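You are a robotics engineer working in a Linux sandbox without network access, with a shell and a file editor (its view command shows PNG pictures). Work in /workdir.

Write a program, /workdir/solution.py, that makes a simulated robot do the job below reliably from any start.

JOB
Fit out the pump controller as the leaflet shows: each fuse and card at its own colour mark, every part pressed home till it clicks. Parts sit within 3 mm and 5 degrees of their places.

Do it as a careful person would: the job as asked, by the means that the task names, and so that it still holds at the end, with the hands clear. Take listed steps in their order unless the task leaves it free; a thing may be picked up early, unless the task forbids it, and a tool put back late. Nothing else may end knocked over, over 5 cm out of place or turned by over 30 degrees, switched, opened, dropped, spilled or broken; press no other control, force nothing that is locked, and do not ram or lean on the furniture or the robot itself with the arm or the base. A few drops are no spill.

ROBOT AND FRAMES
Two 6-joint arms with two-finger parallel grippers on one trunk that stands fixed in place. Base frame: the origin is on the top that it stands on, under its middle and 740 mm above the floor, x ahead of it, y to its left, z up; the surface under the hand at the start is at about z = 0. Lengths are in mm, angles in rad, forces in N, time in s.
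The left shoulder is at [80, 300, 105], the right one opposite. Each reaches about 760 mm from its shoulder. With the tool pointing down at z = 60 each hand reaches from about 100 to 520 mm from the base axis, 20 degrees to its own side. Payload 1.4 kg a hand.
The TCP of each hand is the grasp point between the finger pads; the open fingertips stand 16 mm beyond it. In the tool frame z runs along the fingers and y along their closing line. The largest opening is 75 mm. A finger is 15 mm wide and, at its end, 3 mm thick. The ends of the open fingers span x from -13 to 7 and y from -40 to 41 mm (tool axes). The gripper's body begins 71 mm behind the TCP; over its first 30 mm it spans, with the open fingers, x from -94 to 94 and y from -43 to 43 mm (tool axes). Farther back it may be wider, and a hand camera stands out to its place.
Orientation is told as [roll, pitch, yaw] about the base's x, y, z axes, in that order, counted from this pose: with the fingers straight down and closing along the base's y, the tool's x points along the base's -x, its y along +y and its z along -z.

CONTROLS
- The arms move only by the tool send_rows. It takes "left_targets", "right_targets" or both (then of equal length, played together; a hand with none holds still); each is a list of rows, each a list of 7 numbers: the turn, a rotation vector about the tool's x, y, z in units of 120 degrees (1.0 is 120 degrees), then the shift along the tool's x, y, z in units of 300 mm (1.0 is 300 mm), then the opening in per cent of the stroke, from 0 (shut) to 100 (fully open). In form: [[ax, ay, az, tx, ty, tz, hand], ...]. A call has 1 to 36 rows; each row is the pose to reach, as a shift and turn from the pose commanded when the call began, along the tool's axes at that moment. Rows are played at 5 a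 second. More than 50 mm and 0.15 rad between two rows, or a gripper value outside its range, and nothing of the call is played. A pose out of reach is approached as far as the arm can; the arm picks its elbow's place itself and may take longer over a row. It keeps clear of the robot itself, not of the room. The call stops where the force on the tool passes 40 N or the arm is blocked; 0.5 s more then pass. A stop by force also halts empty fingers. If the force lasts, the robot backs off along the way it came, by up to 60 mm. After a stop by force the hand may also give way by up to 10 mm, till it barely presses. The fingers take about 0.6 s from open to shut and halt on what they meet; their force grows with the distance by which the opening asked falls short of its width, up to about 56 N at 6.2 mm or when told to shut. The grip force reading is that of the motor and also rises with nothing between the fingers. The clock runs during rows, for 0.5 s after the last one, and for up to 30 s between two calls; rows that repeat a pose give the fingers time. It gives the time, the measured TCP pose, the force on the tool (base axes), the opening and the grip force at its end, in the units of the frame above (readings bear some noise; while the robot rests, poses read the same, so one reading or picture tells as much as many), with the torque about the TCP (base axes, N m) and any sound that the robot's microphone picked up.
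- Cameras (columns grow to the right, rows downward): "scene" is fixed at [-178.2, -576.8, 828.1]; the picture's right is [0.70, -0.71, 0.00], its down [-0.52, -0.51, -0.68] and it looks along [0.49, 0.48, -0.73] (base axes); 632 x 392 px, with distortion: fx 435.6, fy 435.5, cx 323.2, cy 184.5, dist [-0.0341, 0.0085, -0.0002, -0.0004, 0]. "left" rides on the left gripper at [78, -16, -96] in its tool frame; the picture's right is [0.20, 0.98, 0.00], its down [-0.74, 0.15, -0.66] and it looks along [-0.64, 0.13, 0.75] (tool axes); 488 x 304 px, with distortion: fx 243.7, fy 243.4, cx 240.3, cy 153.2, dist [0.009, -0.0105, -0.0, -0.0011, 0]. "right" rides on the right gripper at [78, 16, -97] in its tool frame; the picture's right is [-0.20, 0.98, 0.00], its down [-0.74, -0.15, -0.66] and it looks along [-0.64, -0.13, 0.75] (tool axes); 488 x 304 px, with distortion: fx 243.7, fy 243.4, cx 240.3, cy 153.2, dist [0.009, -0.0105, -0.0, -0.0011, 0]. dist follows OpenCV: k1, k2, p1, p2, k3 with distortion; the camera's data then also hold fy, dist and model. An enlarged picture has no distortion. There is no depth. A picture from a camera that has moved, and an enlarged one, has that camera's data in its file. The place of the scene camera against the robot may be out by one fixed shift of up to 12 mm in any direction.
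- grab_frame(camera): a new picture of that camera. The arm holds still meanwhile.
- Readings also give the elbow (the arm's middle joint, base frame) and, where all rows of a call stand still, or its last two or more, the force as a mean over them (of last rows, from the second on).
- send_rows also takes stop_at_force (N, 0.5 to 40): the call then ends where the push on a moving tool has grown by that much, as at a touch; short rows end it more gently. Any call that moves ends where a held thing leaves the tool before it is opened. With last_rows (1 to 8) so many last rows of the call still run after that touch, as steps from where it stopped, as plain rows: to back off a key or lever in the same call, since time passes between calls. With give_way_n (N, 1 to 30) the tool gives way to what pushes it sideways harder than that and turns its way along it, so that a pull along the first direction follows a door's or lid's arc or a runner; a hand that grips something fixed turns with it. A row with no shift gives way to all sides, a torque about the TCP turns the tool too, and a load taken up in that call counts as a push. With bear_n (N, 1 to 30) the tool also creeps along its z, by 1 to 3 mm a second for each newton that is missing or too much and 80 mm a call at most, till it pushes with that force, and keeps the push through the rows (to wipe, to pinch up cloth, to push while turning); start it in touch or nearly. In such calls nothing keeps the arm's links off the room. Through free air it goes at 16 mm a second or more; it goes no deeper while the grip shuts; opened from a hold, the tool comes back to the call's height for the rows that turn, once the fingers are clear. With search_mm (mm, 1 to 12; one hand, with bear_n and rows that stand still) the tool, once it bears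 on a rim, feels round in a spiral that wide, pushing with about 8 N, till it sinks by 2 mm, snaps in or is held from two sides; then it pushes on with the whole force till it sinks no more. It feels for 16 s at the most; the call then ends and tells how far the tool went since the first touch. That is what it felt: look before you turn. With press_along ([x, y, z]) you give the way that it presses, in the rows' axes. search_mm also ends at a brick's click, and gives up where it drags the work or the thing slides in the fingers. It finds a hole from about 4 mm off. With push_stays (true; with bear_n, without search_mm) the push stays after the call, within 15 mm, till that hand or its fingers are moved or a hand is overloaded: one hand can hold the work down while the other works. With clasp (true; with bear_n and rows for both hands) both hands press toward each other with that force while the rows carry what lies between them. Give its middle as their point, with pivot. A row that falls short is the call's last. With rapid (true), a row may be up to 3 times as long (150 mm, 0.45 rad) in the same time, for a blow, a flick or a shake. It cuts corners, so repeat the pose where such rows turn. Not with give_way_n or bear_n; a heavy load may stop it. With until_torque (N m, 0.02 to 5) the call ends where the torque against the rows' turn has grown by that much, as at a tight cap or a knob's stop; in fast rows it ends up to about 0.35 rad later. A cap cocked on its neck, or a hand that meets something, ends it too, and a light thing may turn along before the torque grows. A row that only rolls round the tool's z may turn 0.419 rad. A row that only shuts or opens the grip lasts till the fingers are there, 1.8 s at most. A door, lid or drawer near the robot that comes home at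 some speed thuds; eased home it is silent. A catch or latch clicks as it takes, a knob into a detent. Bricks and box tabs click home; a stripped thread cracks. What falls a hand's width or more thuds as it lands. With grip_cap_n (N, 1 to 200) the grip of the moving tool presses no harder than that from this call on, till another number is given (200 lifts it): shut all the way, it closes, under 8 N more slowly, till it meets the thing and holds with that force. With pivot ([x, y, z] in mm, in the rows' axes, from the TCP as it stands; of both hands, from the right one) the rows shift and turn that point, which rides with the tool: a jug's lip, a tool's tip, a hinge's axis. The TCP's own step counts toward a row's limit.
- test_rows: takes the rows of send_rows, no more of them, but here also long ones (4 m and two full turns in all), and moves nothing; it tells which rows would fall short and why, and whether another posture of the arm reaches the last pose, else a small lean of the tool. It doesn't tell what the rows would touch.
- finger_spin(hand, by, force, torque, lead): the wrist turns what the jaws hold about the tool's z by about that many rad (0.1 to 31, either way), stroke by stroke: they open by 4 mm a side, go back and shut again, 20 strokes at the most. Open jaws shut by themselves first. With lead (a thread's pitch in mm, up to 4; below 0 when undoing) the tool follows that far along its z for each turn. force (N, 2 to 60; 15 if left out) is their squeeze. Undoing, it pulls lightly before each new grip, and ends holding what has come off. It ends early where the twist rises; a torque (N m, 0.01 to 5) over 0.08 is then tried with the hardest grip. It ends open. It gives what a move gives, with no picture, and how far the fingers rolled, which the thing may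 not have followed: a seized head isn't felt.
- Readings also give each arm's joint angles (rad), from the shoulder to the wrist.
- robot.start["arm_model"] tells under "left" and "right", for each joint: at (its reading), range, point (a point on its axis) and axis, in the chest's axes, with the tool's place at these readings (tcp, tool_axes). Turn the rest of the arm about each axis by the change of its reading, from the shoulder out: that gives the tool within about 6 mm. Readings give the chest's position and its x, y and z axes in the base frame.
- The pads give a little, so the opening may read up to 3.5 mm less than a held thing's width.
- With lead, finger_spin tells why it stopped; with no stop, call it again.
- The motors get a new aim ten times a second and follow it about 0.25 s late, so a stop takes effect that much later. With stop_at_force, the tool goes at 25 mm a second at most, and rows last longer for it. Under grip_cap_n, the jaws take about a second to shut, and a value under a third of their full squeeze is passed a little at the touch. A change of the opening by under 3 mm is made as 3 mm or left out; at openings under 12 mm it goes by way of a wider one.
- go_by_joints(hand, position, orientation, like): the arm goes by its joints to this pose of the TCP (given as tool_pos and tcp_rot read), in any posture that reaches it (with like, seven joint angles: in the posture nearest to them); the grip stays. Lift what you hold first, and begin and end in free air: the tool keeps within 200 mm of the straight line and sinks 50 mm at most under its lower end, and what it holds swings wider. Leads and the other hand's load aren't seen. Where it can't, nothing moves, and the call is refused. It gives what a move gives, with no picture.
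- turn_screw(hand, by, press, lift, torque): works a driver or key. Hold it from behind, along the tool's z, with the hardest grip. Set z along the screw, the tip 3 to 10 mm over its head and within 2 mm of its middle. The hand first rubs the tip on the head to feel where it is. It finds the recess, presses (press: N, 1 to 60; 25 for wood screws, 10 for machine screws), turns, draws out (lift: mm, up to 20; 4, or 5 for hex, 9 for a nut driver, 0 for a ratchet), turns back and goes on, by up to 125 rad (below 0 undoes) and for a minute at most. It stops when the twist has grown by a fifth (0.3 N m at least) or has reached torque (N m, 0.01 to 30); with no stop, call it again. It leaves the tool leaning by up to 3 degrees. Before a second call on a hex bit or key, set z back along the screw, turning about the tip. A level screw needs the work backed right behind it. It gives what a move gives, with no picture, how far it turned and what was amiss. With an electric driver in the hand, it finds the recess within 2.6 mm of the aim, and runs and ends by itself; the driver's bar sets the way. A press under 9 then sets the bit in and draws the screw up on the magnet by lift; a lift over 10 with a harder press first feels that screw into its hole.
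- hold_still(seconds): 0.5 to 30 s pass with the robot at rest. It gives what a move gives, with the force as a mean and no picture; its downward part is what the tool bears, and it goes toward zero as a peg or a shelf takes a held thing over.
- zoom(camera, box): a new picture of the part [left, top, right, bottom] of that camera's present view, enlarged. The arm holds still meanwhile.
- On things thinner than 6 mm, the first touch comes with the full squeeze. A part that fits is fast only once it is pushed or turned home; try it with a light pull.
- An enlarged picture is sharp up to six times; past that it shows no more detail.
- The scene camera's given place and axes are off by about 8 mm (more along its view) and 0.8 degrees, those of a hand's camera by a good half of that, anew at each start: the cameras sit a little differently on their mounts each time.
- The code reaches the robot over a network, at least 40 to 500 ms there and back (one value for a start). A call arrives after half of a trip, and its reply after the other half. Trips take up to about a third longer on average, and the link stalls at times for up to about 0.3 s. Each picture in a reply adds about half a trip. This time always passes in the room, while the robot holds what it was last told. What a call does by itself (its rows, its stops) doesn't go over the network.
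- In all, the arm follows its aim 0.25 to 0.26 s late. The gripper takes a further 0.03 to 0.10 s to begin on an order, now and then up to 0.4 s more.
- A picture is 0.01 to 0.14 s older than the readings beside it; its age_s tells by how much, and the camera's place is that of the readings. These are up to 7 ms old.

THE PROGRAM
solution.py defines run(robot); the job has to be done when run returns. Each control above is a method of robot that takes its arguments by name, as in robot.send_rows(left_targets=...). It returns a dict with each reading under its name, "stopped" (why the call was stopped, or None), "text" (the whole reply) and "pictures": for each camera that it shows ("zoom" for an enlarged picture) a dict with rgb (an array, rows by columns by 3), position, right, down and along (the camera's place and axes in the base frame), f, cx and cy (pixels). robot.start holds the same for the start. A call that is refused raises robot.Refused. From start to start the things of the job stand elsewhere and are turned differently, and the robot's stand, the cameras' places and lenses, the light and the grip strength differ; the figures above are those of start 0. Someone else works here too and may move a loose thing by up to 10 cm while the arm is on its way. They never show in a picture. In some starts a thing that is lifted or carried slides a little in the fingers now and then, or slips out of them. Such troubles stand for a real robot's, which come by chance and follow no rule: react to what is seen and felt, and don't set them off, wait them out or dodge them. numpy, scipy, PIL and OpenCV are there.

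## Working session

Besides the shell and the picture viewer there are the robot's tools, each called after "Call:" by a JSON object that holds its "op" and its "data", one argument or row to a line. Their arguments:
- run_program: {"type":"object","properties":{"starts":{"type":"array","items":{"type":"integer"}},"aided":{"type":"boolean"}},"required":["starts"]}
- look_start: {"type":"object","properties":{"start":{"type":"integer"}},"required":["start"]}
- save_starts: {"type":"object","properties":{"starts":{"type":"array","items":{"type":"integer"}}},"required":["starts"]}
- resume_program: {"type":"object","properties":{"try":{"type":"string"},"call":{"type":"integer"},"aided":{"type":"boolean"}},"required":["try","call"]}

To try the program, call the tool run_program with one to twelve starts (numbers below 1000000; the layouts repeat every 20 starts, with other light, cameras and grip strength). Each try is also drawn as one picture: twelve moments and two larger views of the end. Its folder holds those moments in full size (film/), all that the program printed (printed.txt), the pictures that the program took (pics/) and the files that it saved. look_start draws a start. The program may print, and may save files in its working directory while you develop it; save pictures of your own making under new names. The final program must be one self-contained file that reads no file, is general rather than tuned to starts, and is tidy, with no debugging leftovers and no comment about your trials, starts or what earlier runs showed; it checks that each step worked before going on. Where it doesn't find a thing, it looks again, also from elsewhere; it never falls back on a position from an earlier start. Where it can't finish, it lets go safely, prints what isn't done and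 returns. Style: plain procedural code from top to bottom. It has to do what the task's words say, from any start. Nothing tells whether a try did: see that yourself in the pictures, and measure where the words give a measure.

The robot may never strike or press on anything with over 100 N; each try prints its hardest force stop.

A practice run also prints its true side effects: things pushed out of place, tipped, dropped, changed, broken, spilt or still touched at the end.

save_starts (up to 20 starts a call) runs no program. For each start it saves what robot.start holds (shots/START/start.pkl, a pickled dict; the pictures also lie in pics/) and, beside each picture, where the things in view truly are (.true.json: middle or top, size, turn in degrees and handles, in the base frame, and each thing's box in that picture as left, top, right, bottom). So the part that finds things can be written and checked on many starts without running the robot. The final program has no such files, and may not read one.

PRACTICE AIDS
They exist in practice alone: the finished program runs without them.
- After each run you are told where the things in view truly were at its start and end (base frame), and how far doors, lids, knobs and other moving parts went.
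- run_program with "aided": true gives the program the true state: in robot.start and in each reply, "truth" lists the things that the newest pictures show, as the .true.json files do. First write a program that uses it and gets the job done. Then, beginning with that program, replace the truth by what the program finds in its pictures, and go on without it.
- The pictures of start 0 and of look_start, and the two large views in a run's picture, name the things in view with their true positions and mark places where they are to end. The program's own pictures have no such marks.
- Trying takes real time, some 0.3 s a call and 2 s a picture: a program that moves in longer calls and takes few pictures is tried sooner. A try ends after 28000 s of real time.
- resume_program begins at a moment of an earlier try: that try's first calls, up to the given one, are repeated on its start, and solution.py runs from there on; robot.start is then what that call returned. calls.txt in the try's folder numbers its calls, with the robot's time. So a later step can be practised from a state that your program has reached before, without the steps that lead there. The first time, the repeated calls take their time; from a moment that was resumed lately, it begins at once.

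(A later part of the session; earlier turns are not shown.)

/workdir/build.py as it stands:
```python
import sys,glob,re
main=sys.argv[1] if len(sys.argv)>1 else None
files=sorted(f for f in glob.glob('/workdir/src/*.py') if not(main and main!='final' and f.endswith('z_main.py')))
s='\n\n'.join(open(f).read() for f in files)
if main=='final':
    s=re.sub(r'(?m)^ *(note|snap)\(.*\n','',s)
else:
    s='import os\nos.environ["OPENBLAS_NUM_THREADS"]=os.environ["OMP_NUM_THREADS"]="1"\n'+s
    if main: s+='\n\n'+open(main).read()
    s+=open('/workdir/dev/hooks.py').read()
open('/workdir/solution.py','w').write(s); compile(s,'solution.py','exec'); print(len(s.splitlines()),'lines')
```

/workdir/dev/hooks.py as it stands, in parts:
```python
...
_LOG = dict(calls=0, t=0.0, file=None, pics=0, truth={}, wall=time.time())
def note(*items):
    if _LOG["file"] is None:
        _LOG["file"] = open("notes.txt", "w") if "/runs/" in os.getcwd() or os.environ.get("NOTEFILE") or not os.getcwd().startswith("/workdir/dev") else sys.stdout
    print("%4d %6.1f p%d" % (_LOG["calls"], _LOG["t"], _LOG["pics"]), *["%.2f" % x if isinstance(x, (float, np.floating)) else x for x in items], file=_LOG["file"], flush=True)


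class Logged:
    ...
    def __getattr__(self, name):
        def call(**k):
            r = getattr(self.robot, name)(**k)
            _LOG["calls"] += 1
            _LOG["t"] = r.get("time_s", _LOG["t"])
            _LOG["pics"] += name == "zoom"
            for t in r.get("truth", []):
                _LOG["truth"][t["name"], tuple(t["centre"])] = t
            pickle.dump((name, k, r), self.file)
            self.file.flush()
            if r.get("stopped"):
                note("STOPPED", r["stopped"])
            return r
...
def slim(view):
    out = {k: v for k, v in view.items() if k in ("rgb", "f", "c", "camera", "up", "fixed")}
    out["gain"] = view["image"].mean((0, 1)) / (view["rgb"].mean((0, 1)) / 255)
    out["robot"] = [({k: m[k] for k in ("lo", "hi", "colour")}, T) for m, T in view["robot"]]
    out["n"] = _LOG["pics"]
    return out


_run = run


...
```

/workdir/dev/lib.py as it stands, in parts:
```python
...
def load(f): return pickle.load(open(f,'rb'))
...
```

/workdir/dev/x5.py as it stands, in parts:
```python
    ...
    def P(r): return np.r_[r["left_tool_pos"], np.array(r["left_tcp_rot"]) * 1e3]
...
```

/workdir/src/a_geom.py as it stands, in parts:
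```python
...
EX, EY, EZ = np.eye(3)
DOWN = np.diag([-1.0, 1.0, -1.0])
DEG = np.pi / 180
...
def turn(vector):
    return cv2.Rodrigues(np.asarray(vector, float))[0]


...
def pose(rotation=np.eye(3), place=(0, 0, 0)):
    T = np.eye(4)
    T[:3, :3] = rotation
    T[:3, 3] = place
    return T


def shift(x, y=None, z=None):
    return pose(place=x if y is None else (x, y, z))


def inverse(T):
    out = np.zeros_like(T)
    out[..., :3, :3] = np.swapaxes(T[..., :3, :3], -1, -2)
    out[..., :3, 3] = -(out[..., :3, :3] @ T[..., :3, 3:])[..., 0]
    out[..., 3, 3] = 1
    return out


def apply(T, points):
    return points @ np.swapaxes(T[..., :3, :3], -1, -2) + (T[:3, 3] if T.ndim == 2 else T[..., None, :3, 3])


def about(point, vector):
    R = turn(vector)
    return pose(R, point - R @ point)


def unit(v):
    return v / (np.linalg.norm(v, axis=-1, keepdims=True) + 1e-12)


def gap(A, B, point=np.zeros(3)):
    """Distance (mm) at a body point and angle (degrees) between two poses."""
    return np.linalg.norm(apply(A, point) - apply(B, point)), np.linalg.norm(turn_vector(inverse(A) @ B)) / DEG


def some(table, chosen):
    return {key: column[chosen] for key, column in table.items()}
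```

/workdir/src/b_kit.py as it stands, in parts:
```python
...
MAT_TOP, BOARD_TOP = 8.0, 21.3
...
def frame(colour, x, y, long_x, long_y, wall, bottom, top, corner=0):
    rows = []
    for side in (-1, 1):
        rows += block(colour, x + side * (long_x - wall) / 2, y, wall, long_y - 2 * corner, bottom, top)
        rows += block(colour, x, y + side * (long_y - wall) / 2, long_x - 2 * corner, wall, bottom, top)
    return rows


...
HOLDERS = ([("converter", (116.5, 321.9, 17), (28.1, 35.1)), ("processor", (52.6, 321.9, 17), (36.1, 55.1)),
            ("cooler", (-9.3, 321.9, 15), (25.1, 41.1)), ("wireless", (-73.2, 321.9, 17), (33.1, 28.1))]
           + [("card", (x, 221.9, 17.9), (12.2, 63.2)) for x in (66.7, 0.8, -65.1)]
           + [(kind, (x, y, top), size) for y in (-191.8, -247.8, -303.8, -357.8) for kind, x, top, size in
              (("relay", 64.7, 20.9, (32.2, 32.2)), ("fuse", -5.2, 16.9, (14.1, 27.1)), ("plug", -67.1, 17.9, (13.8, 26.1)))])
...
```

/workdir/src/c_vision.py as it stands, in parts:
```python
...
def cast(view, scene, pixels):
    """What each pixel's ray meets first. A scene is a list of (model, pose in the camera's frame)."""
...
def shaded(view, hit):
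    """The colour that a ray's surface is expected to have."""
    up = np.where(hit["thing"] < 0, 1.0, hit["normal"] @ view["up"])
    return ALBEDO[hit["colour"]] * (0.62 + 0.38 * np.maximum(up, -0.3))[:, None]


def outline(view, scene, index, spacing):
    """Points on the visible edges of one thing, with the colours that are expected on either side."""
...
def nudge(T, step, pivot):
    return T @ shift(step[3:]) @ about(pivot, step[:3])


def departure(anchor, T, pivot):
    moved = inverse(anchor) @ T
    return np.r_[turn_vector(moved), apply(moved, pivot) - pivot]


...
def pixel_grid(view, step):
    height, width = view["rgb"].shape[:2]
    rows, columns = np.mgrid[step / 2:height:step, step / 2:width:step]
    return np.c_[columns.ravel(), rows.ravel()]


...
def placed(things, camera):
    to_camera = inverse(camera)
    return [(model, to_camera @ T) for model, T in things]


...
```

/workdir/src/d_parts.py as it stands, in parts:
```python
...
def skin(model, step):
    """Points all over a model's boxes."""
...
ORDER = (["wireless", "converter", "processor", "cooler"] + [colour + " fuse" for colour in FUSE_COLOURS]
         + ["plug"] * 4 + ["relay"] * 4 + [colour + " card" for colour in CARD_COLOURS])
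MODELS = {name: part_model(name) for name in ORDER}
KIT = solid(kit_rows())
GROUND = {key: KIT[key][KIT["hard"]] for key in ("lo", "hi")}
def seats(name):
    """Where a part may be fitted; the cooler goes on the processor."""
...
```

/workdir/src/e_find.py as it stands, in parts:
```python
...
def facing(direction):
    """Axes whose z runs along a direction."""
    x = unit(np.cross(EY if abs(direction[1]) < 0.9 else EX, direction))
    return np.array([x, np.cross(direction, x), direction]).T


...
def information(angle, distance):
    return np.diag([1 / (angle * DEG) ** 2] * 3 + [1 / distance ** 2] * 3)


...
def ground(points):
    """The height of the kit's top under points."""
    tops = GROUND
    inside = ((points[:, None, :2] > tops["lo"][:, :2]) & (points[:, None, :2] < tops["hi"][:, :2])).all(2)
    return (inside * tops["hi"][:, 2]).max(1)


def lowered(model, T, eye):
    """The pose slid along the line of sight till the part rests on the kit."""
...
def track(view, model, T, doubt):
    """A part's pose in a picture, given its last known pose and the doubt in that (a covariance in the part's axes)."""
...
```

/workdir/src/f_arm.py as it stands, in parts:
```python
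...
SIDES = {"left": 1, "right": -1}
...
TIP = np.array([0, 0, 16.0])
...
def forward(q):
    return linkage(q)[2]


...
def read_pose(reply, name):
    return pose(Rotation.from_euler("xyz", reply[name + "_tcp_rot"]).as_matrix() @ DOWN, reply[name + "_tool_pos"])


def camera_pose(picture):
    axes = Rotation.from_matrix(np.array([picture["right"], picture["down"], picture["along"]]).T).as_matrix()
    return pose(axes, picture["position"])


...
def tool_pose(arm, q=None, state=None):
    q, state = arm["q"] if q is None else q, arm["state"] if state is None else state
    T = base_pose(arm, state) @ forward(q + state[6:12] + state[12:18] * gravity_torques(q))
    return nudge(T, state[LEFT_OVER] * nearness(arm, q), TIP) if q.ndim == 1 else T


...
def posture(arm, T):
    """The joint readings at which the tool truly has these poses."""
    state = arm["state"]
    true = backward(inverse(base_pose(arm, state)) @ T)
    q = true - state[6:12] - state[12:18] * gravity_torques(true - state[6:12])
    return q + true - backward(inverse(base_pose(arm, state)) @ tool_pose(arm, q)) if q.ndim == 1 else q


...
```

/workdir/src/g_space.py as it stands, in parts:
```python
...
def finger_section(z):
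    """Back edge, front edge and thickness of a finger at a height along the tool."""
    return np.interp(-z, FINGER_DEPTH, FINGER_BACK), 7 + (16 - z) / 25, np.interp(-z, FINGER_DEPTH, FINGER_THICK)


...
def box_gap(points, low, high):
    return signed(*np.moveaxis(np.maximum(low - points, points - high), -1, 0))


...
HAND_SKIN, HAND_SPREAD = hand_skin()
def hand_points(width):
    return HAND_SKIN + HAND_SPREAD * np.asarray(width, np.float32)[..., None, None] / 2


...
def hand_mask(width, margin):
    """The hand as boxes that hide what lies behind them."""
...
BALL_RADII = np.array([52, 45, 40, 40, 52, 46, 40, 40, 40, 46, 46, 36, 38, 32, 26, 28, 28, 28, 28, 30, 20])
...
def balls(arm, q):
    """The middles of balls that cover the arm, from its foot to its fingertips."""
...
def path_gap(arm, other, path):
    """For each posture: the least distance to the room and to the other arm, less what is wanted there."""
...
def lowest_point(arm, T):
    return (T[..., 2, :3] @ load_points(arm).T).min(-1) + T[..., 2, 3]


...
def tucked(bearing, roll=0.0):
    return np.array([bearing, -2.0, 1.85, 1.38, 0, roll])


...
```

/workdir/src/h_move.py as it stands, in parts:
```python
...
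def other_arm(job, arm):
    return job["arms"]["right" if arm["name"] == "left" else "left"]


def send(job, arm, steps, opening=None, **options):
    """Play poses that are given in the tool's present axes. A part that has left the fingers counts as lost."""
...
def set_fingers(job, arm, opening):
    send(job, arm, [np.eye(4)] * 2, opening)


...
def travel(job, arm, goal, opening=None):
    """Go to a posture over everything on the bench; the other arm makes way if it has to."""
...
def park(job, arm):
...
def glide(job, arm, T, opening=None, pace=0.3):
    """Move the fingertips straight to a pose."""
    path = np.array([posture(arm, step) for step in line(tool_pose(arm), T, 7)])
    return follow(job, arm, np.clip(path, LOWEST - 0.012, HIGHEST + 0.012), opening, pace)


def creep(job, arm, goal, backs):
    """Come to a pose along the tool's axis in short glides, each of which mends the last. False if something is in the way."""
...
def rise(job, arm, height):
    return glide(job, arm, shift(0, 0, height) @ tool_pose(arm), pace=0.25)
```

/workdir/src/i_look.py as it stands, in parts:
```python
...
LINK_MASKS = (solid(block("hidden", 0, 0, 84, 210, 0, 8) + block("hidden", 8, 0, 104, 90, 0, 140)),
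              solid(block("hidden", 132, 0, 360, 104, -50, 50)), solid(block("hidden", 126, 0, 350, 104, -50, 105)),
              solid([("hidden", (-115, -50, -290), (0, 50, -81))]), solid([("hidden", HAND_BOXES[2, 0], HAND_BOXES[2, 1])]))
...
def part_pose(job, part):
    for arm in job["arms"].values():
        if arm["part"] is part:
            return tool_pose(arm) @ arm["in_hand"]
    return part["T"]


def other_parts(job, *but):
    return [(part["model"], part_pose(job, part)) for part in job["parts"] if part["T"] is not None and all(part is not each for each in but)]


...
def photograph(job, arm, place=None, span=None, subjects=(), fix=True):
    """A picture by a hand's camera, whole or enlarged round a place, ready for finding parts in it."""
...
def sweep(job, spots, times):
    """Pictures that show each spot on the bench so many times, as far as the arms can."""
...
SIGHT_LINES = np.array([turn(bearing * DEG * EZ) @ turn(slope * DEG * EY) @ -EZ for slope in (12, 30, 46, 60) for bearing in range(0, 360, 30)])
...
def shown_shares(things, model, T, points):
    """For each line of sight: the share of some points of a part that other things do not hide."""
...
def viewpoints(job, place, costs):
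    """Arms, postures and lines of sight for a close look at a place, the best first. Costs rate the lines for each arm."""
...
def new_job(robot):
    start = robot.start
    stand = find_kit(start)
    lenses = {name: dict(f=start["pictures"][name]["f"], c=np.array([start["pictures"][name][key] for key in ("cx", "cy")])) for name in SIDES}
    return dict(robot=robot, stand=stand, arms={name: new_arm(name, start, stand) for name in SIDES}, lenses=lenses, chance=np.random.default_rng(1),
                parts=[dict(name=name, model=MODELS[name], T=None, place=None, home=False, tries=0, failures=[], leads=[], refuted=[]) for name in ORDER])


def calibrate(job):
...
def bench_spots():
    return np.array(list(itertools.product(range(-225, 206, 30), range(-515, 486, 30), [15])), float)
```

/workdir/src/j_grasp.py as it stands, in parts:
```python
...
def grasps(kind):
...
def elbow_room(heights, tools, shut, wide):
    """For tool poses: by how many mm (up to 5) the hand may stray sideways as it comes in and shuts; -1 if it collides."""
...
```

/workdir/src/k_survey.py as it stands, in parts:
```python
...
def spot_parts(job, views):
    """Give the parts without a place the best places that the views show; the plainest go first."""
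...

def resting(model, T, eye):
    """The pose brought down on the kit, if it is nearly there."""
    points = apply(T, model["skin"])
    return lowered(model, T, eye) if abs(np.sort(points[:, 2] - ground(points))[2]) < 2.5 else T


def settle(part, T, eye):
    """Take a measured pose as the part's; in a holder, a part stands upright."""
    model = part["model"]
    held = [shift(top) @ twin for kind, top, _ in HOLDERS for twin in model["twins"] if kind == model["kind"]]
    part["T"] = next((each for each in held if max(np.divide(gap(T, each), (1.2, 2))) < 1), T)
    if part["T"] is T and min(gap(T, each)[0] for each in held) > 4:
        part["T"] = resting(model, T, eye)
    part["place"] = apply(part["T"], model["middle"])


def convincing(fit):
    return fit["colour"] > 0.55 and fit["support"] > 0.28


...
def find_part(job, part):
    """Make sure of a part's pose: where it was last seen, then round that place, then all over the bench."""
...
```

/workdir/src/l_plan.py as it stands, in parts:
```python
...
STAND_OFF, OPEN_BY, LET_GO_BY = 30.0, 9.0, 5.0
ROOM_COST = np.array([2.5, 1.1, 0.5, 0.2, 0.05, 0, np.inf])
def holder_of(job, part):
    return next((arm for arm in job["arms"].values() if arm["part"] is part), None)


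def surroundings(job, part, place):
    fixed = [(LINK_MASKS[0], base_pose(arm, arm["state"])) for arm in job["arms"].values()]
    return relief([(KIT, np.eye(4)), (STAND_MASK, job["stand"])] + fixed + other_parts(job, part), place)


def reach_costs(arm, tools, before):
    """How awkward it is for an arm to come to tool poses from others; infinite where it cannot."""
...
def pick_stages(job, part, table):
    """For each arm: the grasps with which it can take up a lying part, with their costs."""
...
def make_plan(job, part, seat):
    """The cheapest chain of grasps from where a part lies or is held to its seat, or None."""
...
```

```bash
cd /workdir; python - <<'E'
s=open('src/k_survey.py').read()
a=s.index('def resting('); b=s.index('def convincing(')
s=s[:a]+'''def settle(part, T, eye):
    """Take a measured pose as the part's; one that is nearly in a holder or nearly on the kit is taken to be just so."""
    model, points = part["model"], apply(T, part["model"]["skin"])
    held = [shift(top) @ twin for kind, top, _ in HOLDERS for twin in model["twins"] if kind == model["kind"]]
    rests = abs(np.sort(points[:, 2] - ground(points))[2]) < 2.5
    part["T"] = next((each for each in held if max(np.divide(gap(T, each), (1.2, 2))) < 1), lowered(model, T, eye) if rests else T)
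    part["place"] = apply(part["T"], model["middle"])


'''+s[b:]
open('src/k_survey.py','w').write(s)
E
cat > src/m_work.py <<'E'
# ---------------------------------------------------------------- taking up, handing over and putting down

def span_of(model):
    return np.linalg.norm(model["size"]) * 1.05 + 8


def doubt_of(angle, distance):
    return np.linalg.inv(information(angle, distance))


def follow_part(view, model, T, doubt, wider):
    """Track a part; if that fails or it has gone far, try with more doubt."""
    fit = track(view, model, T, doubt)
    step = departure(T, fit["seen"], model["middle"])
    if fit["support"] < 0.38 or fit["colour"] < 0.8 or step @ np.linalg.solve(doubt, step) > 9:
        second = track(view, model, T, wider)
        if second["score"] > fit["score"] - 0.03 * abs(fit["score"]):
            fit = second
    snap("track", view, model, fit["seen"])
    return fit


def clamped(arm):
    """The held part's pose in the tool's frame, laid flat between the pads."""
    T, axis, contact = arm["in_hand"], arm["closing"], arm["contact"]
    T = about(apply(T, contact), np.cross(T[:3, axis] * np.sign(T[1, axis]), EY)) @ T
    return shift(0, -apply(T, contact)[1], 0) @ T


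def grip(job, arm, part, T, step):
    """Shut the fingers on a part that has this pose. False, with the fingers open again, if the width tells of a miss."""
    in_hand, opening = inverse(tool_pose(arm)) @ T, arm["opening"]
    set_fingers(job, arm, 0)
    note("shut", arm["width"], step["width"])
    if arm["width"] < 0.3 or abs(arm["width"] + 0.8 - step["width"]) > 1.7:
        set_fingers(job, arm, opening)
        return False
    arm.update(part=part, in_hand=in_hand, closing=np.abs(step["T"][:3, 1]).argmax(), contact=step["contact"], held_width=arm["width"])
    arm["in_hand"] = clamped(arm)
    return True


def look_in_hand(job, arm, slack):
    """Measure how a part sits in the hand, where it may have slid by about so many mm. False if it is gone or cannot be made out."""
    part = arm["part"]
    if part is None:
        return False
    model, arm["in_hand"] = part["model"], clamped(arm)
    T, to_part = part_pose(job, part), np.kron(np.eye(2), arm["in_hand"][:3, :3].T)
    view = photograph(job, arm, apply(T, model["middle"]), span_of(model) + 2 * slack, [part], fix=False)
    doubts = [to_part @ np.diag(np.square([1.2 * DEG, 3.5 * mm * DEG, 1.2 * DEG, mm, 0.5, mm])) @ to_part.T for mm in (slack, 4)]
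    fit = follow_part(view, model, T, *doubts)
    note("in hand", fit["support"], fit["colour"], fit["count"], to_part.T @ departure(T, fit["T"], model["middle"]) / ([DEG] * 3 + [1] * 3), arm["width"] - arm["held_width"])
    arm.update(in_hand=inverse(tool_pose(arm)) @ fit["T"], hand_doubt=fit["doubt"])
    return fit["support"] > 0.2 and fit["colour"] > 0 and abs(arm["width"] - arm["held_width"]) < 2.5


def blame(part, task, step):
    part["failures"].append((task, step["arm"]["name"], step["T"]))


def pick(job, part, step):
    """Take a part up. A last look from just above tells whether it still lies as it did."""
    arm, model = step["arm"], part["model"]
    if not travel(job, arm, posture(arm, part["T"] @ step["T"] @ shift(0, 0, -STAND_OFF)), step["width"] + 6 + step["room"]):
        note("no way to pick")
        blame(part, "pick", step)
        return False
    before = part["T"]
    view = photograph(job, arm, part["place"], span_of(model) + 35, [part])
    fit = follow_part(view, model, before, doubt_of(2, 1.2 if view["fixed"] else 2.5), doubt_of(7, 4))
    note("before pick", fit["support"], fit["colour"], departure(before, fit["T"], model["middle"]) / ([DEG] * 3 + [1] * 3))
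    if fit["colour"] < 0.3 or fit["support"] < 0.22:
        part["doubts"] += 1
        if part["doubts"] > 1:
            blame(part, "pick", step)
        return False
    settle(part, fit["T"], view["camera"][:3, 3])
    goal = part["T"] @ step["T"]
    distance, angle = gap(before, part["T"], model["middle"])
    if distance > 6 or angle > 10:
        return False
    tips = apply(goal, hand_points(step["width"])[HAND_SKIN[:, 2] > 10])
    clearance = (tips[:, 2] - ground(tips)).min()
    goal = shift(0, 0, -0.6 - min(clearance, 0) if -3 < clearance < 1.5 else 0) @ goal
    note("pick", arm["name"], step["room"], clearance, goal[:3, 2], goal[:3, 3])
    held = creep(job, arm, goal, (26, 14, 6)) and grip(job, arm, part, part["T"], step)
    rise(job, arm, 40)
    if not held:
        blame(part, "pick", step)
    return held


def hand_over(job, part, giving, taking):
    """Pass a part to the other hand. False if the giver still has it, or nobody."""
    giver, taker, model = giving["arm"], taking["arm"], part["model"]
    planned = giver["in_hand"]
    if not (travel(job, giver, posture(giver, taking["meeting"] @ inverse(planned))) and look_in_hand(job, giver, 1)):
        return False
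    if max(np.divide(gap(inverse(planned), inverse(giver["in_hand"]), TIP), (2.2, 6))) > 1:
        return False
    goal = part_pose(job, part) @ taking["T"]
    if not travel(job, taker, posture(taker, goal @ shift(0, 0, -STAND_OFF - 22)), taking["width"] + OPEN_BY) or giver["part"] is None:
        note("no way to take")
        return False
    T, held = part_pose(job, part), False
    glide(job, taker, T @ taking["T"] @ shift(0, 0, -STAND_OFF))
    view = photograph(job, taker, apply(T, model["middle"]), span_of(model) + 18, [part], fix=False)
    fit = follow_part(view, model, T, giver["hand_doubt"] + doubt_of(1.2, 2), doubt_of(4, 4.5))
    note("to take", fit["support"], fit["colour"], fit["count"], np.kron(np.eye(2), T[:3, :3]) @ departure(T, fit["T"], model["middle"]) / ([DEG] * 3 + [1] * 3))
    if fit["support"] > 0.2 and fit["colour"] > 0:
        giver_was = tool_pose(giver)
        if creep(job, taker, fit["T"] @ taking["T"], (26, 14, 6)) and giver["part"] is part:
            note("giver pushed", *gap(giver_was, tool_pose(giver), TIP))
            held = grip(job, taker, part, tool_pose(giver) @ inverse(giver_was) @ fit["T"], taking)
    leaver = giver if held else taker
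    if held:
        giver["part"] = None
        set_fingers(job, giver, giver["held_width"] + 0.8 + OPEN_BY)
    glide(job, leaver, tool_pose(leaver) @ shift(0, 0, -STAND_OFF - 22), pace=0.2)
    park(job, leaver)
    return held


def put_down(job, arm):
    """Lay the held part on a free place, on one of its faces if the hand allows."""
    part, spots = arm["part"], bench_spots() * (1, 1, 0)
    model, size = part["model"], np.linalg.norm(part["model"]["size"]) / 2
    raised_boxes = some(GROUND, GROUND["hi"][:, 2] > MAT_TOP + 1)
    free = box_gap(spots[:, None] + 10 * EZ, raised_boxes["lo"], raised_boxes["hi"]).min(1)
    for other, T in other_parts(job, part):
        free = np.minimum(free, np.linalg.norm(spots[:, None, :2] - apply(T, other["skin"])[:, :2], axis=2).min(1))
    rim = np.abs(box_gap(spots + 4 * EZ, GROUND["lo"][0] - 1e3 * EZ, GROUND["hi"][0] + 1e3 * EZ))
    out = np.linalg.norm(spots - arm["base"][:3, 3], axis=1)
    cost = 3 * np.exp(np.minimum((size + 5 - np.minimum(free, rim + 12)) / 10, 9)) + np.abs(out - 310) / 60 + np.abs(spots[:, 1]) / 400
    turns = [facing(side * axis).T for axis in np.eye(3) for side in (1, -1)] + [DOWN @ arm["in_hand"][:3, :3]]
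    options = []
    for spot, (k, R), yaw in itertools.product(np.argsort(cost)[:8], enumerate(turns), range(0, 360, 30)):
        T = pose(turn(yaw * DEG * EZ) @ R, spots[spot]) @ shift(-model["middle"])
        tool = T @ inverse(arm["in_hand"])
        floor, lowest = ground(spots[spot:spot + 1])[0], lowest_point(arm, tool)
        drop = apply(T, model["skin"])[:, 2].min() - lowest
        if tool[2, 2] < -0.6:
            options.append((cost[spot] + drop / 3 + 2 * (1 + tool[2, 2]) + (k == 6), shift(0, 0, floor - lowest + 0.5) @ tool))
    tools = np.array([tool for _, tool in options])
    costs = np.array([cost for cost, _ in options]) + reach_costs(arm, tools, shift(0, 0, 35) @ tools)
    for i in np.argsort(costs)[:15:3]:
        if arm["part"] is part and np.isfinite(costs[i]) and travel(job, arm, posture(arm, shift(0, 0, 25) @ tools[i])):
            photograph(job, arm)
            glide(job, arm, shift(0, 0, 8) @ tools[i])
            glide(job, arm, tools[i])
            let_go(job, arm, 12)
            note("put down", part["name"], part["place"], i)
            return True
    return arm["part"] is None


def let_go(job, arm, by):
    part = arm["part"]
    if part is not None:
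        T = part_pose(job, part)
        part.update(T=T, place=apply(T, part["model"]["middle"]))
        arm["part"] = None
    set_fingers(job, arm, arm["held_width"] + 0.8 + by)
    rise(job, arm, 45)
E
cat > src/n_seat.py <<'E'
# ---------------------------------------------------------------- pressing home

def pin_tips(model):
    """The outermost tips of a part's pins, in its own frame."""
    pins = model["lo"][:, 2] < -1
    low, high = model["lo"][pins].min(0), model["hi"][pins].max(0)
    return np.array([(x, y, low[2]) for x in (low[0], high[0]) for y in (low[1], high[1])])


def call_watcher(job, arm, seat):
    """Bring the other arm to where its camera sees the held part's pins from the side. True if it is there."""
    watcher, part = other_arm(job, arm), arm["part"]
    model, T, tool = part["model"], part_pose(job, part), tool_pose(arm)
    things = [(KIT, np.eye(4)), (hand_mask(round(arm["width"]), 1.0), tool), (LINK_MASKS[3], tool), (LINK_MASKS[4], tool)] + other_parts(job, part)
    own = unit((T[:3, 3] - apply(tool, arm["mount"][:3, 3])) * (1, 1, 0))
    cost = 3 * (SIGHT_LINES @ own) ** 2 - 1.5 * SIGHT_LINES[:, 2] - 7 * shown_shares(things, model, T, model["skin"])
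    ways = np.array([arm["q"], posture(arm, shift(0, 0, 45) @ tool), posture(arm, shift(0, 0, -25) @ tool)])
    tried = 0
    for _, q, way in viewpoints(job, T[:3, 3], {watcher["name"]: cost})[:60]:
        hidden = np.linalg.norm(balls(arm, arm["q"])[:12] - T[:3, 3] + way * np.arange(60, 201, 20)[:, None, None], axis=2) < BALL_RADII[:12] + 10
        if tried < 3 and not hidden.any() and path_gap(arm, dict(watcher, q=q, width=0, opening=0), ways).min() > min(8, path_gap(arm, dict(watcher, q=tucked(0)), ways).min() - 0.1):
            tried += 1
            if travel(job, watcher, q, 0):
                note("watcher", way, way @ own)
                return True
    return False


def watch(job, arm, seat):
    """Mend the held part's pose by the other hand's picture of it and its socket."""
    part = arm["part"]
    model, T = part["model"], part_pose(job, part)
    view = photograph(job, other_arm(job, arm), T[:3, 3], span_of(model) + 30, [part])
    fit = track(view, model, T, arm["hand_doubt"] + doubt_of(0.4, 0.6))
    snap("watch", view, model, fit["seen"])
    note("watched", view["fixed"], fit["support"], fit["colour"], fit["count"], departure(T, fit["T"], pin_tips(model).mean(0)) / ([DEG] * 3 + [1] * 3))
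    if view["fixed"] and fit["support"] > 0.3 and fit["colour"] > 0.2:
        arm["in_hand"] = inverse(tool_pose(arm)) @ fit["T"]


def land(job, arm, target, within):
    """Bring the held part down to a pose from just above, again and again till its pins arrive closely enough."""
    tips = pin_tips(arm["part"]["model"])
    for count in range(9):
        now = tool_pose(arm) @ arm["in_hand"]
        step = departure(now, target, tips.mean(0))
        aim = nudge(now, step * (1 if count == 0 or np.linalg.norm(step[3:]) > 2 else 0.65), tips.mean(0)) @ inverse(arm["in_hand"])
        path = [tool_pose(arm) @ pose(place=tool_pose(arm)[2, :3] * max(0, 5 + step[5]))] + [shift(0, 0, height) @ aim for height in (6, 5, 3, 1.3, 0)]
        if send(job, arm, inverse(forward(arm["q"])) @ forward(np.array([posture(arm, T) for T in path])))["stopped"] or arm["part"] is None:
            return False
        miss = apply(tool_pose(arm) @ arm["in_hand"], tips) - apply(target, tips)
        note("land", miss.mean(0), np.linalg.norm(miss[:, :2], axis=1).max())
        if np.linalg.norm(miss[:, :2], axis=1).max() < within + 0.07 * count and miss[:, 2].mean() < 1.5:
            break
    return True


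def bear_down(job, arm, force):
    """Press straight down. True if something clicked."""
    down = -tool_pose(arm)[2, :3]
    return "snap" in send(job, arm, [np.eye(4)] * 10, bear_n=force, press_along=down.tolist()).get("heard", "")


def ease_off(job, arm):
    """A touch makes the arm give up its push, so that later moves start from where it truly is."""
    down = -tool_pose(arm)[2, :3]
    return "snap" in send(job, arm, [shift(down * depth) for depth in (2, 4, 6, 8, 10)], stop_at_force=2).get("heard", "")


def seat_error(job, arm, part, seat):
    """A part's departure from its seat as a hand's camera shows it, or None if it does not show there."""
    model = part["model"]
    view = photograph(job, arm, apply(seat, model["middle"]), span_of(model) + 30, [part])
    fit = follow_part(view, model, seat @ shift(0, 0, 0.5), np.diag(np.square([2 * DEG, 2 * DEG, DEG, 0.4, 0.4, 2])), doubt_of(4, 3))
    note("seated?", part["name"], fit["support"], fit["colour"], departure(seat, fit["T"], np.zeros(3)) / ([DEG] * 3 + [1] * 3))
    return departure(seat, fit["T"], np.zeros(3)) if fit["colour"] > 0 else None


def insert(job, part, step):
    """Press the held part into its socket and let go of it. False if it is still held, or lost."""
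    arm, seat, model = step["arm"], step["seat"], part["model"]
    length, watched = -model["lo"][:, 2].min(), None
    if not travel(job, arm, posture(arm, shift(0, 0, length + 18) @ seat @ inverse(arm["in_hand"]))):
        note("no way to the seat")
        return False
    for attempt in range(7):
        planned = arm["in_hand"]
        if attempt == 0:
            photograph(job, arm, seat[:3, 3], 130, [part])
        if not look_in_hand(job, arm, 1) or gap(planned, arm["in_hand"])[1] > 12:
            return False
        glide(job, arm, shift(0, 0, length + 12) @ seat @ inverse(arm["in_hand"]))
        glide(job, arm, shift(0, 0, length + 5) @ seat @ inverse(arm["in_hand"]))
        photograph(job, arm, seat[:3, 3], 110, [part])
        if watched is None and arm["part"] is part:
            watched = call_watcher(job, arm, seat)
        if arm["part"] is None:
            return False
        if watched:
            watch(job, arm, seat)
        aside = job["chance"].normal(0, 0.25 * min(attempt, 4) * (attempt > 1), 2)
        if not land(job, arm, shift(*aside, length + 0.3) @ seat, 0.6):
            return False
        clicked = bear_down(job, arm, 23)
        height = (tool_pose(arm) @ arm["in_hand"])[2, 3] - seat[2, 3]
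        note("PUSH", part["name"], attempt, clicked, departure(seat, tool_pose(arm) @ arm["in_hand"], np.zeros(3)) / ([DEG] * 3 + [1] * 3), aside)
        if not clicked and height < length - 5:
            clicked = bear_down(job, arm, 31)
            note("HARDER", clicked, (tool_pose(arm) @ arm["in_hand"])[2, 3] - seat[2, 3])
        clicked |= ease_off(job, arm)
        height = (tool_pose(arm) @ arm["in_hand"])[2, 3] - seat[2, 3]
        note("eased", height, clicked)
        if height < (3 if clicked else 0.5):
            let_go(job, arm, LET_GO_BY)
            error = seat_error(job, arm, part, seat)
            part["home"] = clicked and error is not None and error[5] < 2.6
            part["T"] = seat if part["home"] or error is None else nudge(seat, error, np.zeros(3))
            return True
        for _ in range(3):
            height = (tool_pose(arm) @ arm["in_hand"])[2, 3] - seat[2, 3]
            if height < length + 4:
                rise(job, arm, length + 9 - height)
    return False


def stands_in(part, seat):
    """Whether a part's pins are in this socket."""
    errors = [departure(seat @ twin, part["T"], np.zeros(3)) for twin in part["model"]["twins"]]
    return any(np.linalg.norm(error[:3]) < 9 * DEG and np.linalg.norm(error[3:5]) < 2 and error[5] < -part["model"]["lo"][:, 2].min() - 1.5 for error in errors)


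def press_top(job, part, seat):
    """Press a part that stands in its socket home with the shut fingertips."""
    top = apply(seat, part["model"]["hi"][:, 2].max() * EZ)
    leans = [(0, 0)] + [(lean, way) for lean in (15, 28) for way in range(0, 360, 45)]
    tools = np.array([pose(turn(lean * DEG * turn(way * DEG * EZ) @ EX) @ turn(yaw * DEG * EZ) @ DOWN, top) @ shift(-1.5, 0, -16)
                      for lean, way in leans for yaw in range(0, 360, 30)])
    room = elbow_room(surroundings(job, part, top), shift(0, 0, -1) @ tools, np.zeros(len(tools)), np.zeros(len(tools)))
    costs = {name: reach_costs(arm, tools, shift(0, 0, 30) @ tools) + 20 * (1 + tools[:, 2, 2]) + ROOM_COST[room] for name, arm in job["arms"].items()}
    arm = job["arms"][min(costs, key=lambda name: costs[name].min())]
    tool = tools[costs[arm["name"]].argmin()]
    if not np.isfinite(costs[arm["name"]].min()) or not travel(job, arm, posture(arm, shift(0, 0, 30) @ tool), 0):
        return
    photograph(job, arm, top, 130)
    for height in (16, 10, 7):
        glide(job, arm, shift(0, 0, height) @ tool)
    clicked = bear_down(job, arm, 8) | bear_down(job, arm, 28) | ease_off(job, arm)
    height = (tool_pose(arm) @ inverse(tool))[:3] @ np.r_[top, 1] - top
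    rise(job, arm, 50)
    error = seat_error(job, arm, part, seat)
    note("pressed top", clicked, height)
    part["home"] = error is not None and (error[5] < 2.6 and clicked or error[5] < 1.5 and height[2] < 1.5 and np.linalg.norm(height[:2]) < 5)
    part["T"] = seat if part["home"] or error is None else nudge(seat, error, np.zeros(3))
E
cat > src/z_main.py <<'E'
# ---------------------------------------------------------------- the job

TRIES = 7


def free_seats(job, part):
    taken = [other["T"][:3, 3] for other in job["parts"] if other["home"] and other["name"] == part["name"]]
    return [seat for seat in seats(part["name"]) if all(np.linalg.norm(seat[:3, 3] - place) > 5 for place in taken)]


def carry_home(job, part, seat):
    """Bring a held part to its seat, through as many hands as it takes. If that fails, it is laid down."""
    for _ in range(9):
        arm = holder_of(job, part)
        plan = arm and look_in_hand(job, arm, 1.5) and (make_plan(job, part, seat) or make_plan(job, part, seat))
        if not plan:
            break
        if len(plan) > 1:
            hand_over(job, part, plan[0], plan[1])
        elif insert(job, part, plan[0]):
            return
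        else:
            blame(part, "seat", plan[0])
            park(job, other_arm(job, arm))
            break
    if holder_of(job, part):
        put_down(job, holder_of(job, part))


def try_part(job, part):
    """One try at fitting a part, from wherever it lies now."""
    part["tries"] += 1
    note("TRY", part["name"], part["tries"])
    if not holder_of(job, part) and not find_part(job, part):
        part["tries"] += 2
        return
    free = free_seats(job, part)
    if not holder_of(job, part) and not any(stands_in(part, seat) for seat in free):
        plan = make_plan(job, part, free[0]) or make_plan(job, part, free[0])
        step = plan[0] if plan else any_pick(job, part)
        if not (step and pick(job, part, step)):
            return
    if holder_of(job, part):
        carry_home(job, part, free[0])
    for seat in free:
        if not part["home"] and not holder_of(job, part) and part["T"] is not None and stands_in(part, seat):
            press_top(job, part, seat)
    note("RESULT", part["name"], part["home"])


def fit_parts(job):
    """Go through the leaflet's steps. Within a step, what lies on top goes first and what gave trouble goes last."""
    def rank(part):
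        return part["tries"], 0 if part["T"] is None else -apply(part["T"], part["model"]["middle"])[2]

    for kind in dict.fromkeys(MODELS[name]["kind"] for name in ORDER):
        if kind == "cooler" and not job["parts"][ORDER.index("processor")]["home"]:
            continue
        while waiting := [part for part in job["parts"] if part["model"]["kind"] == kind and not part["home"] and part["tries"] < TRIES]:
            try_part(job, min(waiting, key=rank))


def run(robot):
    job = new_job(robot)
    if not calibrate(job):
        print("Not done: the controller was not found; nothing was touched.")
        return
    spots = bench_spots()
    spot_parts(job, sweep(job, spots[(np.abs(spots[:, :2]) > (70, 130)).any(1)], 2))
    fit_parts(job)
    for arm in job["arms"].values():
        if arm["part"] is not None:
            put_down(job, arm)
        park(job, arm)
    left = [part["name"] for part in job["parts"] if not part["home"]]
    print("Not fitted: " + ", ".join(left) if left else "All parts are fitted.")
E
cat >> src/l_plan.py <<'E'


def any_pick(job, part):
    """The easiest way to take a part up, wherever it may lead; None if there is none."""
    steps = [dict(some(table, table["cost"].argmin()), arm=job["arms"][name])
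             for name, table in pick_stages(job, part, grasps(part["model"]["kind"])).items() if len(table["cost"])]
    return min(steps, key=lambda step: step["cost"], default=None)
E
sed -i 's/home=False, tries=0,/home=False, tries=0, doubts=0,/' src/i_look.py
python - <<'E'
s=open('/workdir/dev/hooks.py').read()
s=s.replace('''_run = run
''','''def snap(tag, view, model, T):
    local = inverse(view["camera"]) @ T
    im = view["rgb"].copy()
    for u, v in outline(view, [(model, local)] + placed(view["things"], view["camera"]), 0, 5)["pixels"]:
        cv2.circle(im, (int(u + .5), int(v + .5)), 1, (255, 255, 0), -1)
    os.makedirs("snaps", exist_ok=True)
    cv2.imwrite("snaps/%03d_%s.jpg" % (_LOG["pics"], tag), im[..., ::-1])
    with open("views.pk", "ab") as f:
        out = slim(view); out["rgb"] = cv2.imencode(".png", out["rgb"])[1]
        pickle.dump((tag, next(k for k in MODELS if MODELS[k] is model), T, out, [(next(k for k in MODELS if MODELS[k] is m), P) for m, P in view["things"] if "kind" in m]), f)


_run = run
''')
s=s.replace('''            pickle.dump((name, k, r), self.file)
''','''            pickle.dump((name, k, {a: b for a, b in r.items() if a != "pictures"}), self.file)
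''').replace('''            if r.get("stopped"):
                note("STOPPED", r["stopped"])''','''            if r.get("stopped") and "stop_at_force" not in k:
                note("STOPPED", r["stopped"][:110])
            if r.get("heard"):
                note("HEARD", r["heard"])
            for key in r:
                if "leant" in key or "out of reach" in key:
                    note("WARN", key)''')
open('/workdir/dev/hooks.py','w').write(s)
E
python build.py; df -h /workdir | tail -1; du -sh runs
```

```text
2448 lines
/dev/vda        252G  3.7G   78G   5% /
2.0G	runs
```

```bash
cd /workdir/dev; cat > sim.py <<'E'
from lib import *
class Sim:
    class Refused(Exception): pass
    def __init__(s,n,slip=0.0,mover=0):
        s.start=load(f'../shots/{n}/start.pkl'); s.T={h:read_pose(s.start,h) for h in SIDES}; s.t=0; s.w={h:75 for h in SIDES}
        s.mount={h:inverse(s.T[h])@camera_pose(s.start['pictures'][h]) for h in SIDES}
        s.kit=shift(330,{2:150,4:-250,8:-50,12:-50}[n],0); s.rng=np.random.default_rng(0); s.slip=slip; s.mover=mover
        s.P=[dict(m=MODELS[k],name=k,T=T,held={},home=False) for k,T in zip(ORDER,load(f'lay{n}.pk')) if T is not None]
        for p in s.P: s.drop(p,True)
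        s.C=dict(s.T); s.last={}
    def drop(s,p,flat=True):
        for k,top,_ in HOLDERS:
            if k==p['m']['kind'] and max(np.divide(gap(p['T'],shift(top)),(3,8)))<1: p['T']=shift(top); return
        T=p['T']; a=np.abs(T[2,:3]).argmax(); c=apply(T,p['m']['middle'])
        for _ in range(4): T=about(c,np.cross(T[:3,a]*np.sign(T[2,a]),EZ))@T
        pts=apply(T,p['m']['skin']); p['T']=shift(0,0,-(pts[:,2]-ground(pts)).min())@T
    def tool(s,h): return inverse(s.kit)@s.T[h]
    def send_rows(s,bear_n=None,press_along=None,stop_at_force=None,**k):
        r=dict(stopped=None)
        for h in SIDES:
            if h+'_targets' in k:
                R=np.array(k[h+'_targets']); P=[np.eye(4)]+[pose(turn(r_[:3]*120*DEG),r_[3:6]*300) for r_ in R]
                if len(R)>36 or any(gap(a,b)[0]>50 or gap(a,b)[1]*DEG>.15 for a,b in zip(P,P[1:])): raise s.Refused('rows')
                s.t+=.2*len(R)+.8; mine=[p for p in s.P if h in p['held']]
                if bear_n:
                    for p in mine:
                        L=-p['m']['lo'][:,2].min(); seat=min((a@t for a in seats(p['name']) for t in p['m']['twins']),key=lambda a:sum(gap(a,p['T'])))
                        e=departure(seat,p['T'],-L*EZ); ok=np.linalg.norm(e[3:5])<1 and np.linalg.norm(e[:3])<.1
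                        s.T[h]=s.C[h]=shift(0,0,-e[5]+(0 if ok else L))@s.T[h]; note('sim push',e[3:],e[:3]/DEG)
                        if ok: r['heard']='snap'; p['home']=True; p['T']=seat
                elif not stop_at_force:
                    s.C[h]=s.C[h]@P[-1]
                    if np.abs(R[:,:6]).max()>0: s.T[h]=shift(s.rng.normal(0,.4,3))@s.C[h]
                for p in mine:
                    if not p['home']: p['T']=s.tool(h)@p['held'][h]
                    if len(R)>8 and not bear_n and s.rng.random()<s.slip: p['held']={}; s.w[h]=0; s.drop(p); note('sim slip')
                want=R[-1,6]*.75
                if want>s.w[h]:
                    s.w[h]=want
                    for p in mine:
                        p['held'].pop(h,None)
                        if not p['held'] and not p['home']: s.drop(p)
                elif not mine:
                    old=s.w[h]; s.w[h]=want
                    for p in s.P:
                        loc=inverse(s.tool(h))@p['T']; pts=apply(loc,skin(p['m'],1)); b,f,_=finger_section(pts[:,2])
                        y=pts[(pts[:,2]<16)&(pts[:,2]>-20)&(pts[:,0]>b)&(pts[:,0]<f)&(np.abs(pts[:,1])<old/2+2),1]
                        if len(y) and want==0 and not p['home']:
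                            s.w[h]=np.ptp(y)-.8; p['held'][h]=shift(0,-(y.min()+y.max())/2,0)@loc; break
        r['time_s']=s.t
        for h in SIDES: r.update({h+'_tool_pos':s.T[h][:3,3],h+'_tcp_rot':Rotation.from_matrix(s.T[h][:3,:3]@DOWN).as_euler('xyz'),h+'_width':s.w[h]})
        return r
    def zoom(s,camera,box):
        L=s.start['pictures'][camera]; k=488/(box[2]-box[0]); view=dict(f=L['f']*k,c=(np.array([L['cx'],L['cy']])-box[:2])*k,rgb=np.zeros((304,488)))
        cam=s.tool(camera)@s.mount[camera]; view['up']=cam[2,:3]
        if s.mover and _LOG['pics']==s.mover: s.P[0]['T']=shift(30,-40,0)@s.P[0]['T']; s.drop(s.P[0]); note('sim moved')
        things=[(KIT,np.eye(4))]+[(p['m'],p['T']) for p in s.P]+[(hand_mask(round(s.w[h]*2)/2,0.0),s.tool(h)) for h in SIDES]
        sc=placed(things,cam); im=np.concatenate([shaded(view,cast(view,sc,px)) for px in np.array_split(pixel_grid(view,1)-.5,24)]).reshape(304,488,3)
        im=cv2.GaussianBlur(im,(0,0),.7)+s.rng.normal(0,.008,im.shape)
        return dict(pictures=dict(zoom=dict(rgb=np.uint8(np.clip(im,0,1)*255),f=view['f'],cx=view['c'][0],cy=view['c'][1])))
n=int(sys.argv[1]); sim=Sim(n,float(sys.argv[2]),int(sys.argv[3]))
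os.makedirs(f'sim{n}',exist_ok=True); os.chdir(f'sim{n}')
run(sim); print([(p['name'],p['home']) for p in sim.P])
E
ls ../shots | tr '\n' ' '; (timeout 560 python sim.py 2 0 0 > s2.txt 2>&1 &) ; timeout 240 python sim.py 12 0.05 0 > s12.txt 2>&1; grep -v " fix \|spotted" s2.txt | cut -c1-170 | head -70; tail -12 s12.txt | cut -c1-200
```

```text
0 1 10 11 12 13 14 15 16 17 18 19 2 20 21 27 3 4 47 5 6 7 8 9    8    8.2 p3 mount left 0.49 [-0.   -0.01 -0.    0.19 -0.1  -0.17]
  22   37.4 p9 mount right 0.51 [ 0.   -0.01  0.    0.14  0.08 -0.07]
  90  147.8 p42 TRY wireless 1
  92  150.0 p43 study wireless [-110.34  364.59   16.38] [-0. -0.  1.] [4007.96 2974.24 2775.53] 2.77 0.77 2.77
  94  154.8 p44 study wireless [-110.24  364.67   15.83] [-0. -0.  1.] [3366.34 2224.64 2092.  ] 2.38 0.74 1.99
  94  154.8 p44 plan wireless 1.89 ('left', 'x', 0.72, 1.1)
  96  157.8 p45 before pick 0.74 2.74 [ 0.24 -0.02 -0.03 -0.04  0.02  0.06]
  96  157.8 p45 pick left 5 11.30 [ 0. -0. -1.] [-107.03  364.86   35.22]
 100  163.4 p45 crept [0.79 0.55 0.04]
 101  164.6 p45 shut 19.04 19.80
 103  166.6 p46 in hand 0.75 1.20 386 [-0.05 -0.15 -0.01 -0.04  0.1  -0.01] 0.00
 103  166.6 p46 plan wireless 1.05 ('left', 'x', 0.72, 1.1)
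 106  172.4 p48 in hand 0.71 2.82 391 [-0.06 -0.   -0.02  0.02  0.1  -0.04] 0.00
 110  180.8 p49 watcher [ 0.43  0.75 -0.5 ] -0.62
 111  180.8 p50 watched True 0.58 2.67 368 [-0.   -0.04 -0.02 -0.01 -0.01 -0.01]
 112  182.8 p50 land [-0.23 -0.   -0.23] 0.23
 112  182.8 p50 sim push [-0.22  0.01  7.06] [ 0.07 -0.    0.04]
 113  185.6 p50 HEARD snap
 113  185.6 p50 PUSH wireless 0 True [ 0.   -0.   -0.   -0.23 -0.01  0.01] [0. 0.]
 114  187.4 p50 eased 0.01 True
 117  190.6 p51 seated? wireless 0.66 2.78 [-0.02 -0.06 -0.    0.    0.07  0.14]
 117  190.6 p51 RESULT wireless True
 117  190.6 p51 TRY converter 1
 119  194.6 p52 study converter [ 115.54 -227.67   19.91] [-0.16  0.02 -0.99] [2236.91 2212.89 2098.43] 2.27 0.36 2.27
 122  202.6 p53 study converter [ 115.56 -227.68   19.78] [ 0.16 -0.03 -0.99] [2086.62 2063.04 2020.38] 2.30 0.23 2.35
 124  204.8 p54 study converter [161.13 -11.54  20.05] [-0.02  0.1  -0.99] [2195.49 2179.88 2163.12] 2.33 0.35 2.33
 127  215.2 p55 study converter [161.05 -11.63  18.93] [ 0.01 -0.1  -0.99] [1977.42 1959.52 1935.75] 2.26 0.26 2.19
 129  217.6 p56 study converter [ 112.85 -300.76   19.9 ] [ 0.05 -0.17 -0.98] [2137.71 2135.42 2001.51] 2.05 0.46 2.05
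 132  227.8 p57 study converter [ 111.25 -298.76   24.11] [ 0.27  0.7  -0.66] [1954.58 1929.05 1882.51] 2.13 0.23 2.28
 132  227.8 p57 search converter 2000 None
 193  317.2 p87 study converter [ 193.27 -188.69   20.69] [-0.98  0.01  0.2 ] [ -55.88  -66.29 -113.41] -0.34 0.27 -0.34
 195  319.8 p88 study converter [-103.34 -149.59   21.67] [-0.95 -0.24  0.22] [-33.67 -41.8  -48.55] -0.51 0.35 -0.51
 197  322.0 p89 study converter [-112.84  256.24   24.02] [-0.97 -0.15 -0.17] [ -43.78  -50.61 -144.01] -0.41 0.30 -0.41
 197  322.0 p89 TRY converter 4
 197  322.0 p89 search converter 2000 None
 259  409.4 p119 study converter [ 193.68 -374.34   24.12] [-0.06 -0.97  0.22] [   5.71  -36.21 -124.16] -0.30 0.27 -0.30
 261  410.8 p120 study converter [ 146.65 -377.03   22.75] [-0.99  0.02 -0.16] [ -10.21  -20.65 -233.27] -0.39 0.32 -0.39
 263  413.2 p121 study converter [-105.96   12.25   16.87] [ 0.25 -0.02 -0.97] [ 64.31  63.46 -32.65] -0.25 0.38 -0.25
 263  413.2 p121 TRY converter 7
 263  413.2 p121 search converter 2000 None
 325  508.8 p151 study converter [ 147.11 -386.38   23.59] [-0.96 -0.18 -0.21] [-215.96 -221.23 -230.56] -0.38 0.19 -0.38
 327  510.2 p152 study converter [  99.45 -368.74   21.04] [ 0.98 -0.09  0.15] [ 57.87  43.99 -93.41] -0.34 0.34 -0.34
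 329  513.0 p153 study converter [-110.92 -328.12   22.87] [ 0.98 -0.13 -0.13] [   9.87   -3.46 -159.63] -0.31 0.30 -0.31
 329  513.0 p153 TRY processor 1
 331  516.4 p154 study processor [111.14 297.88  26.31] [-0.02 -0.    1.  ] [8406.37 6381.   5578.88] 2.64 0.72 2.64
 333  519.0 p155 study processor [111.2  297.87  25.97] [-0. -0.  1.] [8191.65 6156.47 5714.26] 2.67 0.70 2.70
 333  519.0 p155 plan processor 2.09 ('left', 'x', 0.71, 1.1)
 335  522.4 p156 before pick 0.69 2.61 [-0.09  0.53  0.13 -0.04 -0.08  0.25]
 335  522.4 p156 pick left 5 13.07 [-0.    0.01 -1.  ] [112.36 297.72  45.94]
 339  528.0 p156 crept [ 0.42 -0.32  0.25]
 340  529.2 p156 shut 21.27 22.00
 342  531.2 p157 in hand 0.72 2.85 486 [ 0.49 -0.14  0.02 -0.02  0.06 -0.11] 0.00
 342  531.2 p157 plan processor 0.53 ('left', 'x', 0.88, 0.5)
 345  535.2 p159 in hand 0.69 2.09 493 [ 0.47  0.03  0.05  0.05  0.05 -0.07] 0.00
 349  542.8 p160 watcher [ 0.43  0.75 -0.5 ] 0.64
 350  542.8 p161 watched True 0.60 2.18 404 [ 0.03 -0.07  0.02 -0.01 -0.01  0.01]
 351  544.8 p161 land [-0.41 -0.54  0.23] 0.68
 352  546.8 p161 land [ 0.41 -0.23  0.43] 0.47
 352  546.8 p161 sim push [ 0.5  -0.21  7.7 ] [-0.02 -0.15 -0.07]
 353  549.6 p161 HEARD snap
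 353  549.6 p161 PUSH processor 0 True [-0.   -0.   -0.    0.41 -0.23  0.04] [0. 0.]
 354  551.4 p161 eased 0.04 True
 357  554.6 p162 seated? processor 0.66 1.75 [-0.1   0.65  0.05 -0.06 -0.14  0.25]
 357  554.6 p162 RESULT processor True
 357  554.6 p162 TRY cooler 1
 360  557.2 p164 study cooler [-217.78  308.11   10.23] [0. 0. 1.] [4948.91 3212.9  2841.43] 2.97 0.72 2.97
 363  560.8 p166 study cooler [-217.83  308.03   10.62] [-0.  0.  1.] [5280.08 2843.82 2772.39] 2.95 0.68 2.93
 363  560.8 p166 plan cooler 0.67 ('left', 'y', 0.96, 0.4)
 366  567.4 p168 before pick 0.68 2.87 [-0.08 -0.03 -0.03  0.08 -0.05 -0.13]
 366  567.4 p168 pick left 5 7.78 [-0.  0. -1.] [-219.69  308.12   23.79]
 881 1428.6 p307 sim push [-0.45  0.1   7.5 ] [-0.01  0.07  0.01]
 882 1431.4 p307 HEARD snap
 882 1431.4 p307 PUSH plug 0 True [-0.   -0.    0.   -0.51  0.17  0.09] [0. 0.]
 883 1433.2 p307 eased 0.09 True
 886 1436.4 p308 fix right True 0.73 415 3.26 [ 0.01  0.01 -0.  ] [ 0.    0.01 -0.01]
 886 1436.4 p308 seated? plug 0.72 1.14 [ 0.01  0.    0.   -0.04  0.01  0.13]
 886 1436.4 p308 RESULT plug True
 886 1436.4 p308 TRY relay 1
 888 1439.8 p309 fix right True 0.76 487 7.48 [ 0.02 -0.02  0.  ] [-0.03 -0.06  0.06]
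 888 1439.8 p309 study relay [  64.71 -357.94   28.16] [ 0.   -0.01  1.  ] [4129.73 2535.38 2411.44] 2.61 0.78 2.61
 890 1442.8 p310 fix right True 0.79 508 7.56 [0.05 0.   0.03] [ 0.17 -0.02  0.01]
 890 1442.8 p310 study relay [  64.77 -357.73   28.43] [0. 0. 1.] [4984.09 3381.09 3298.02] 2.75 0.75 2.88
```

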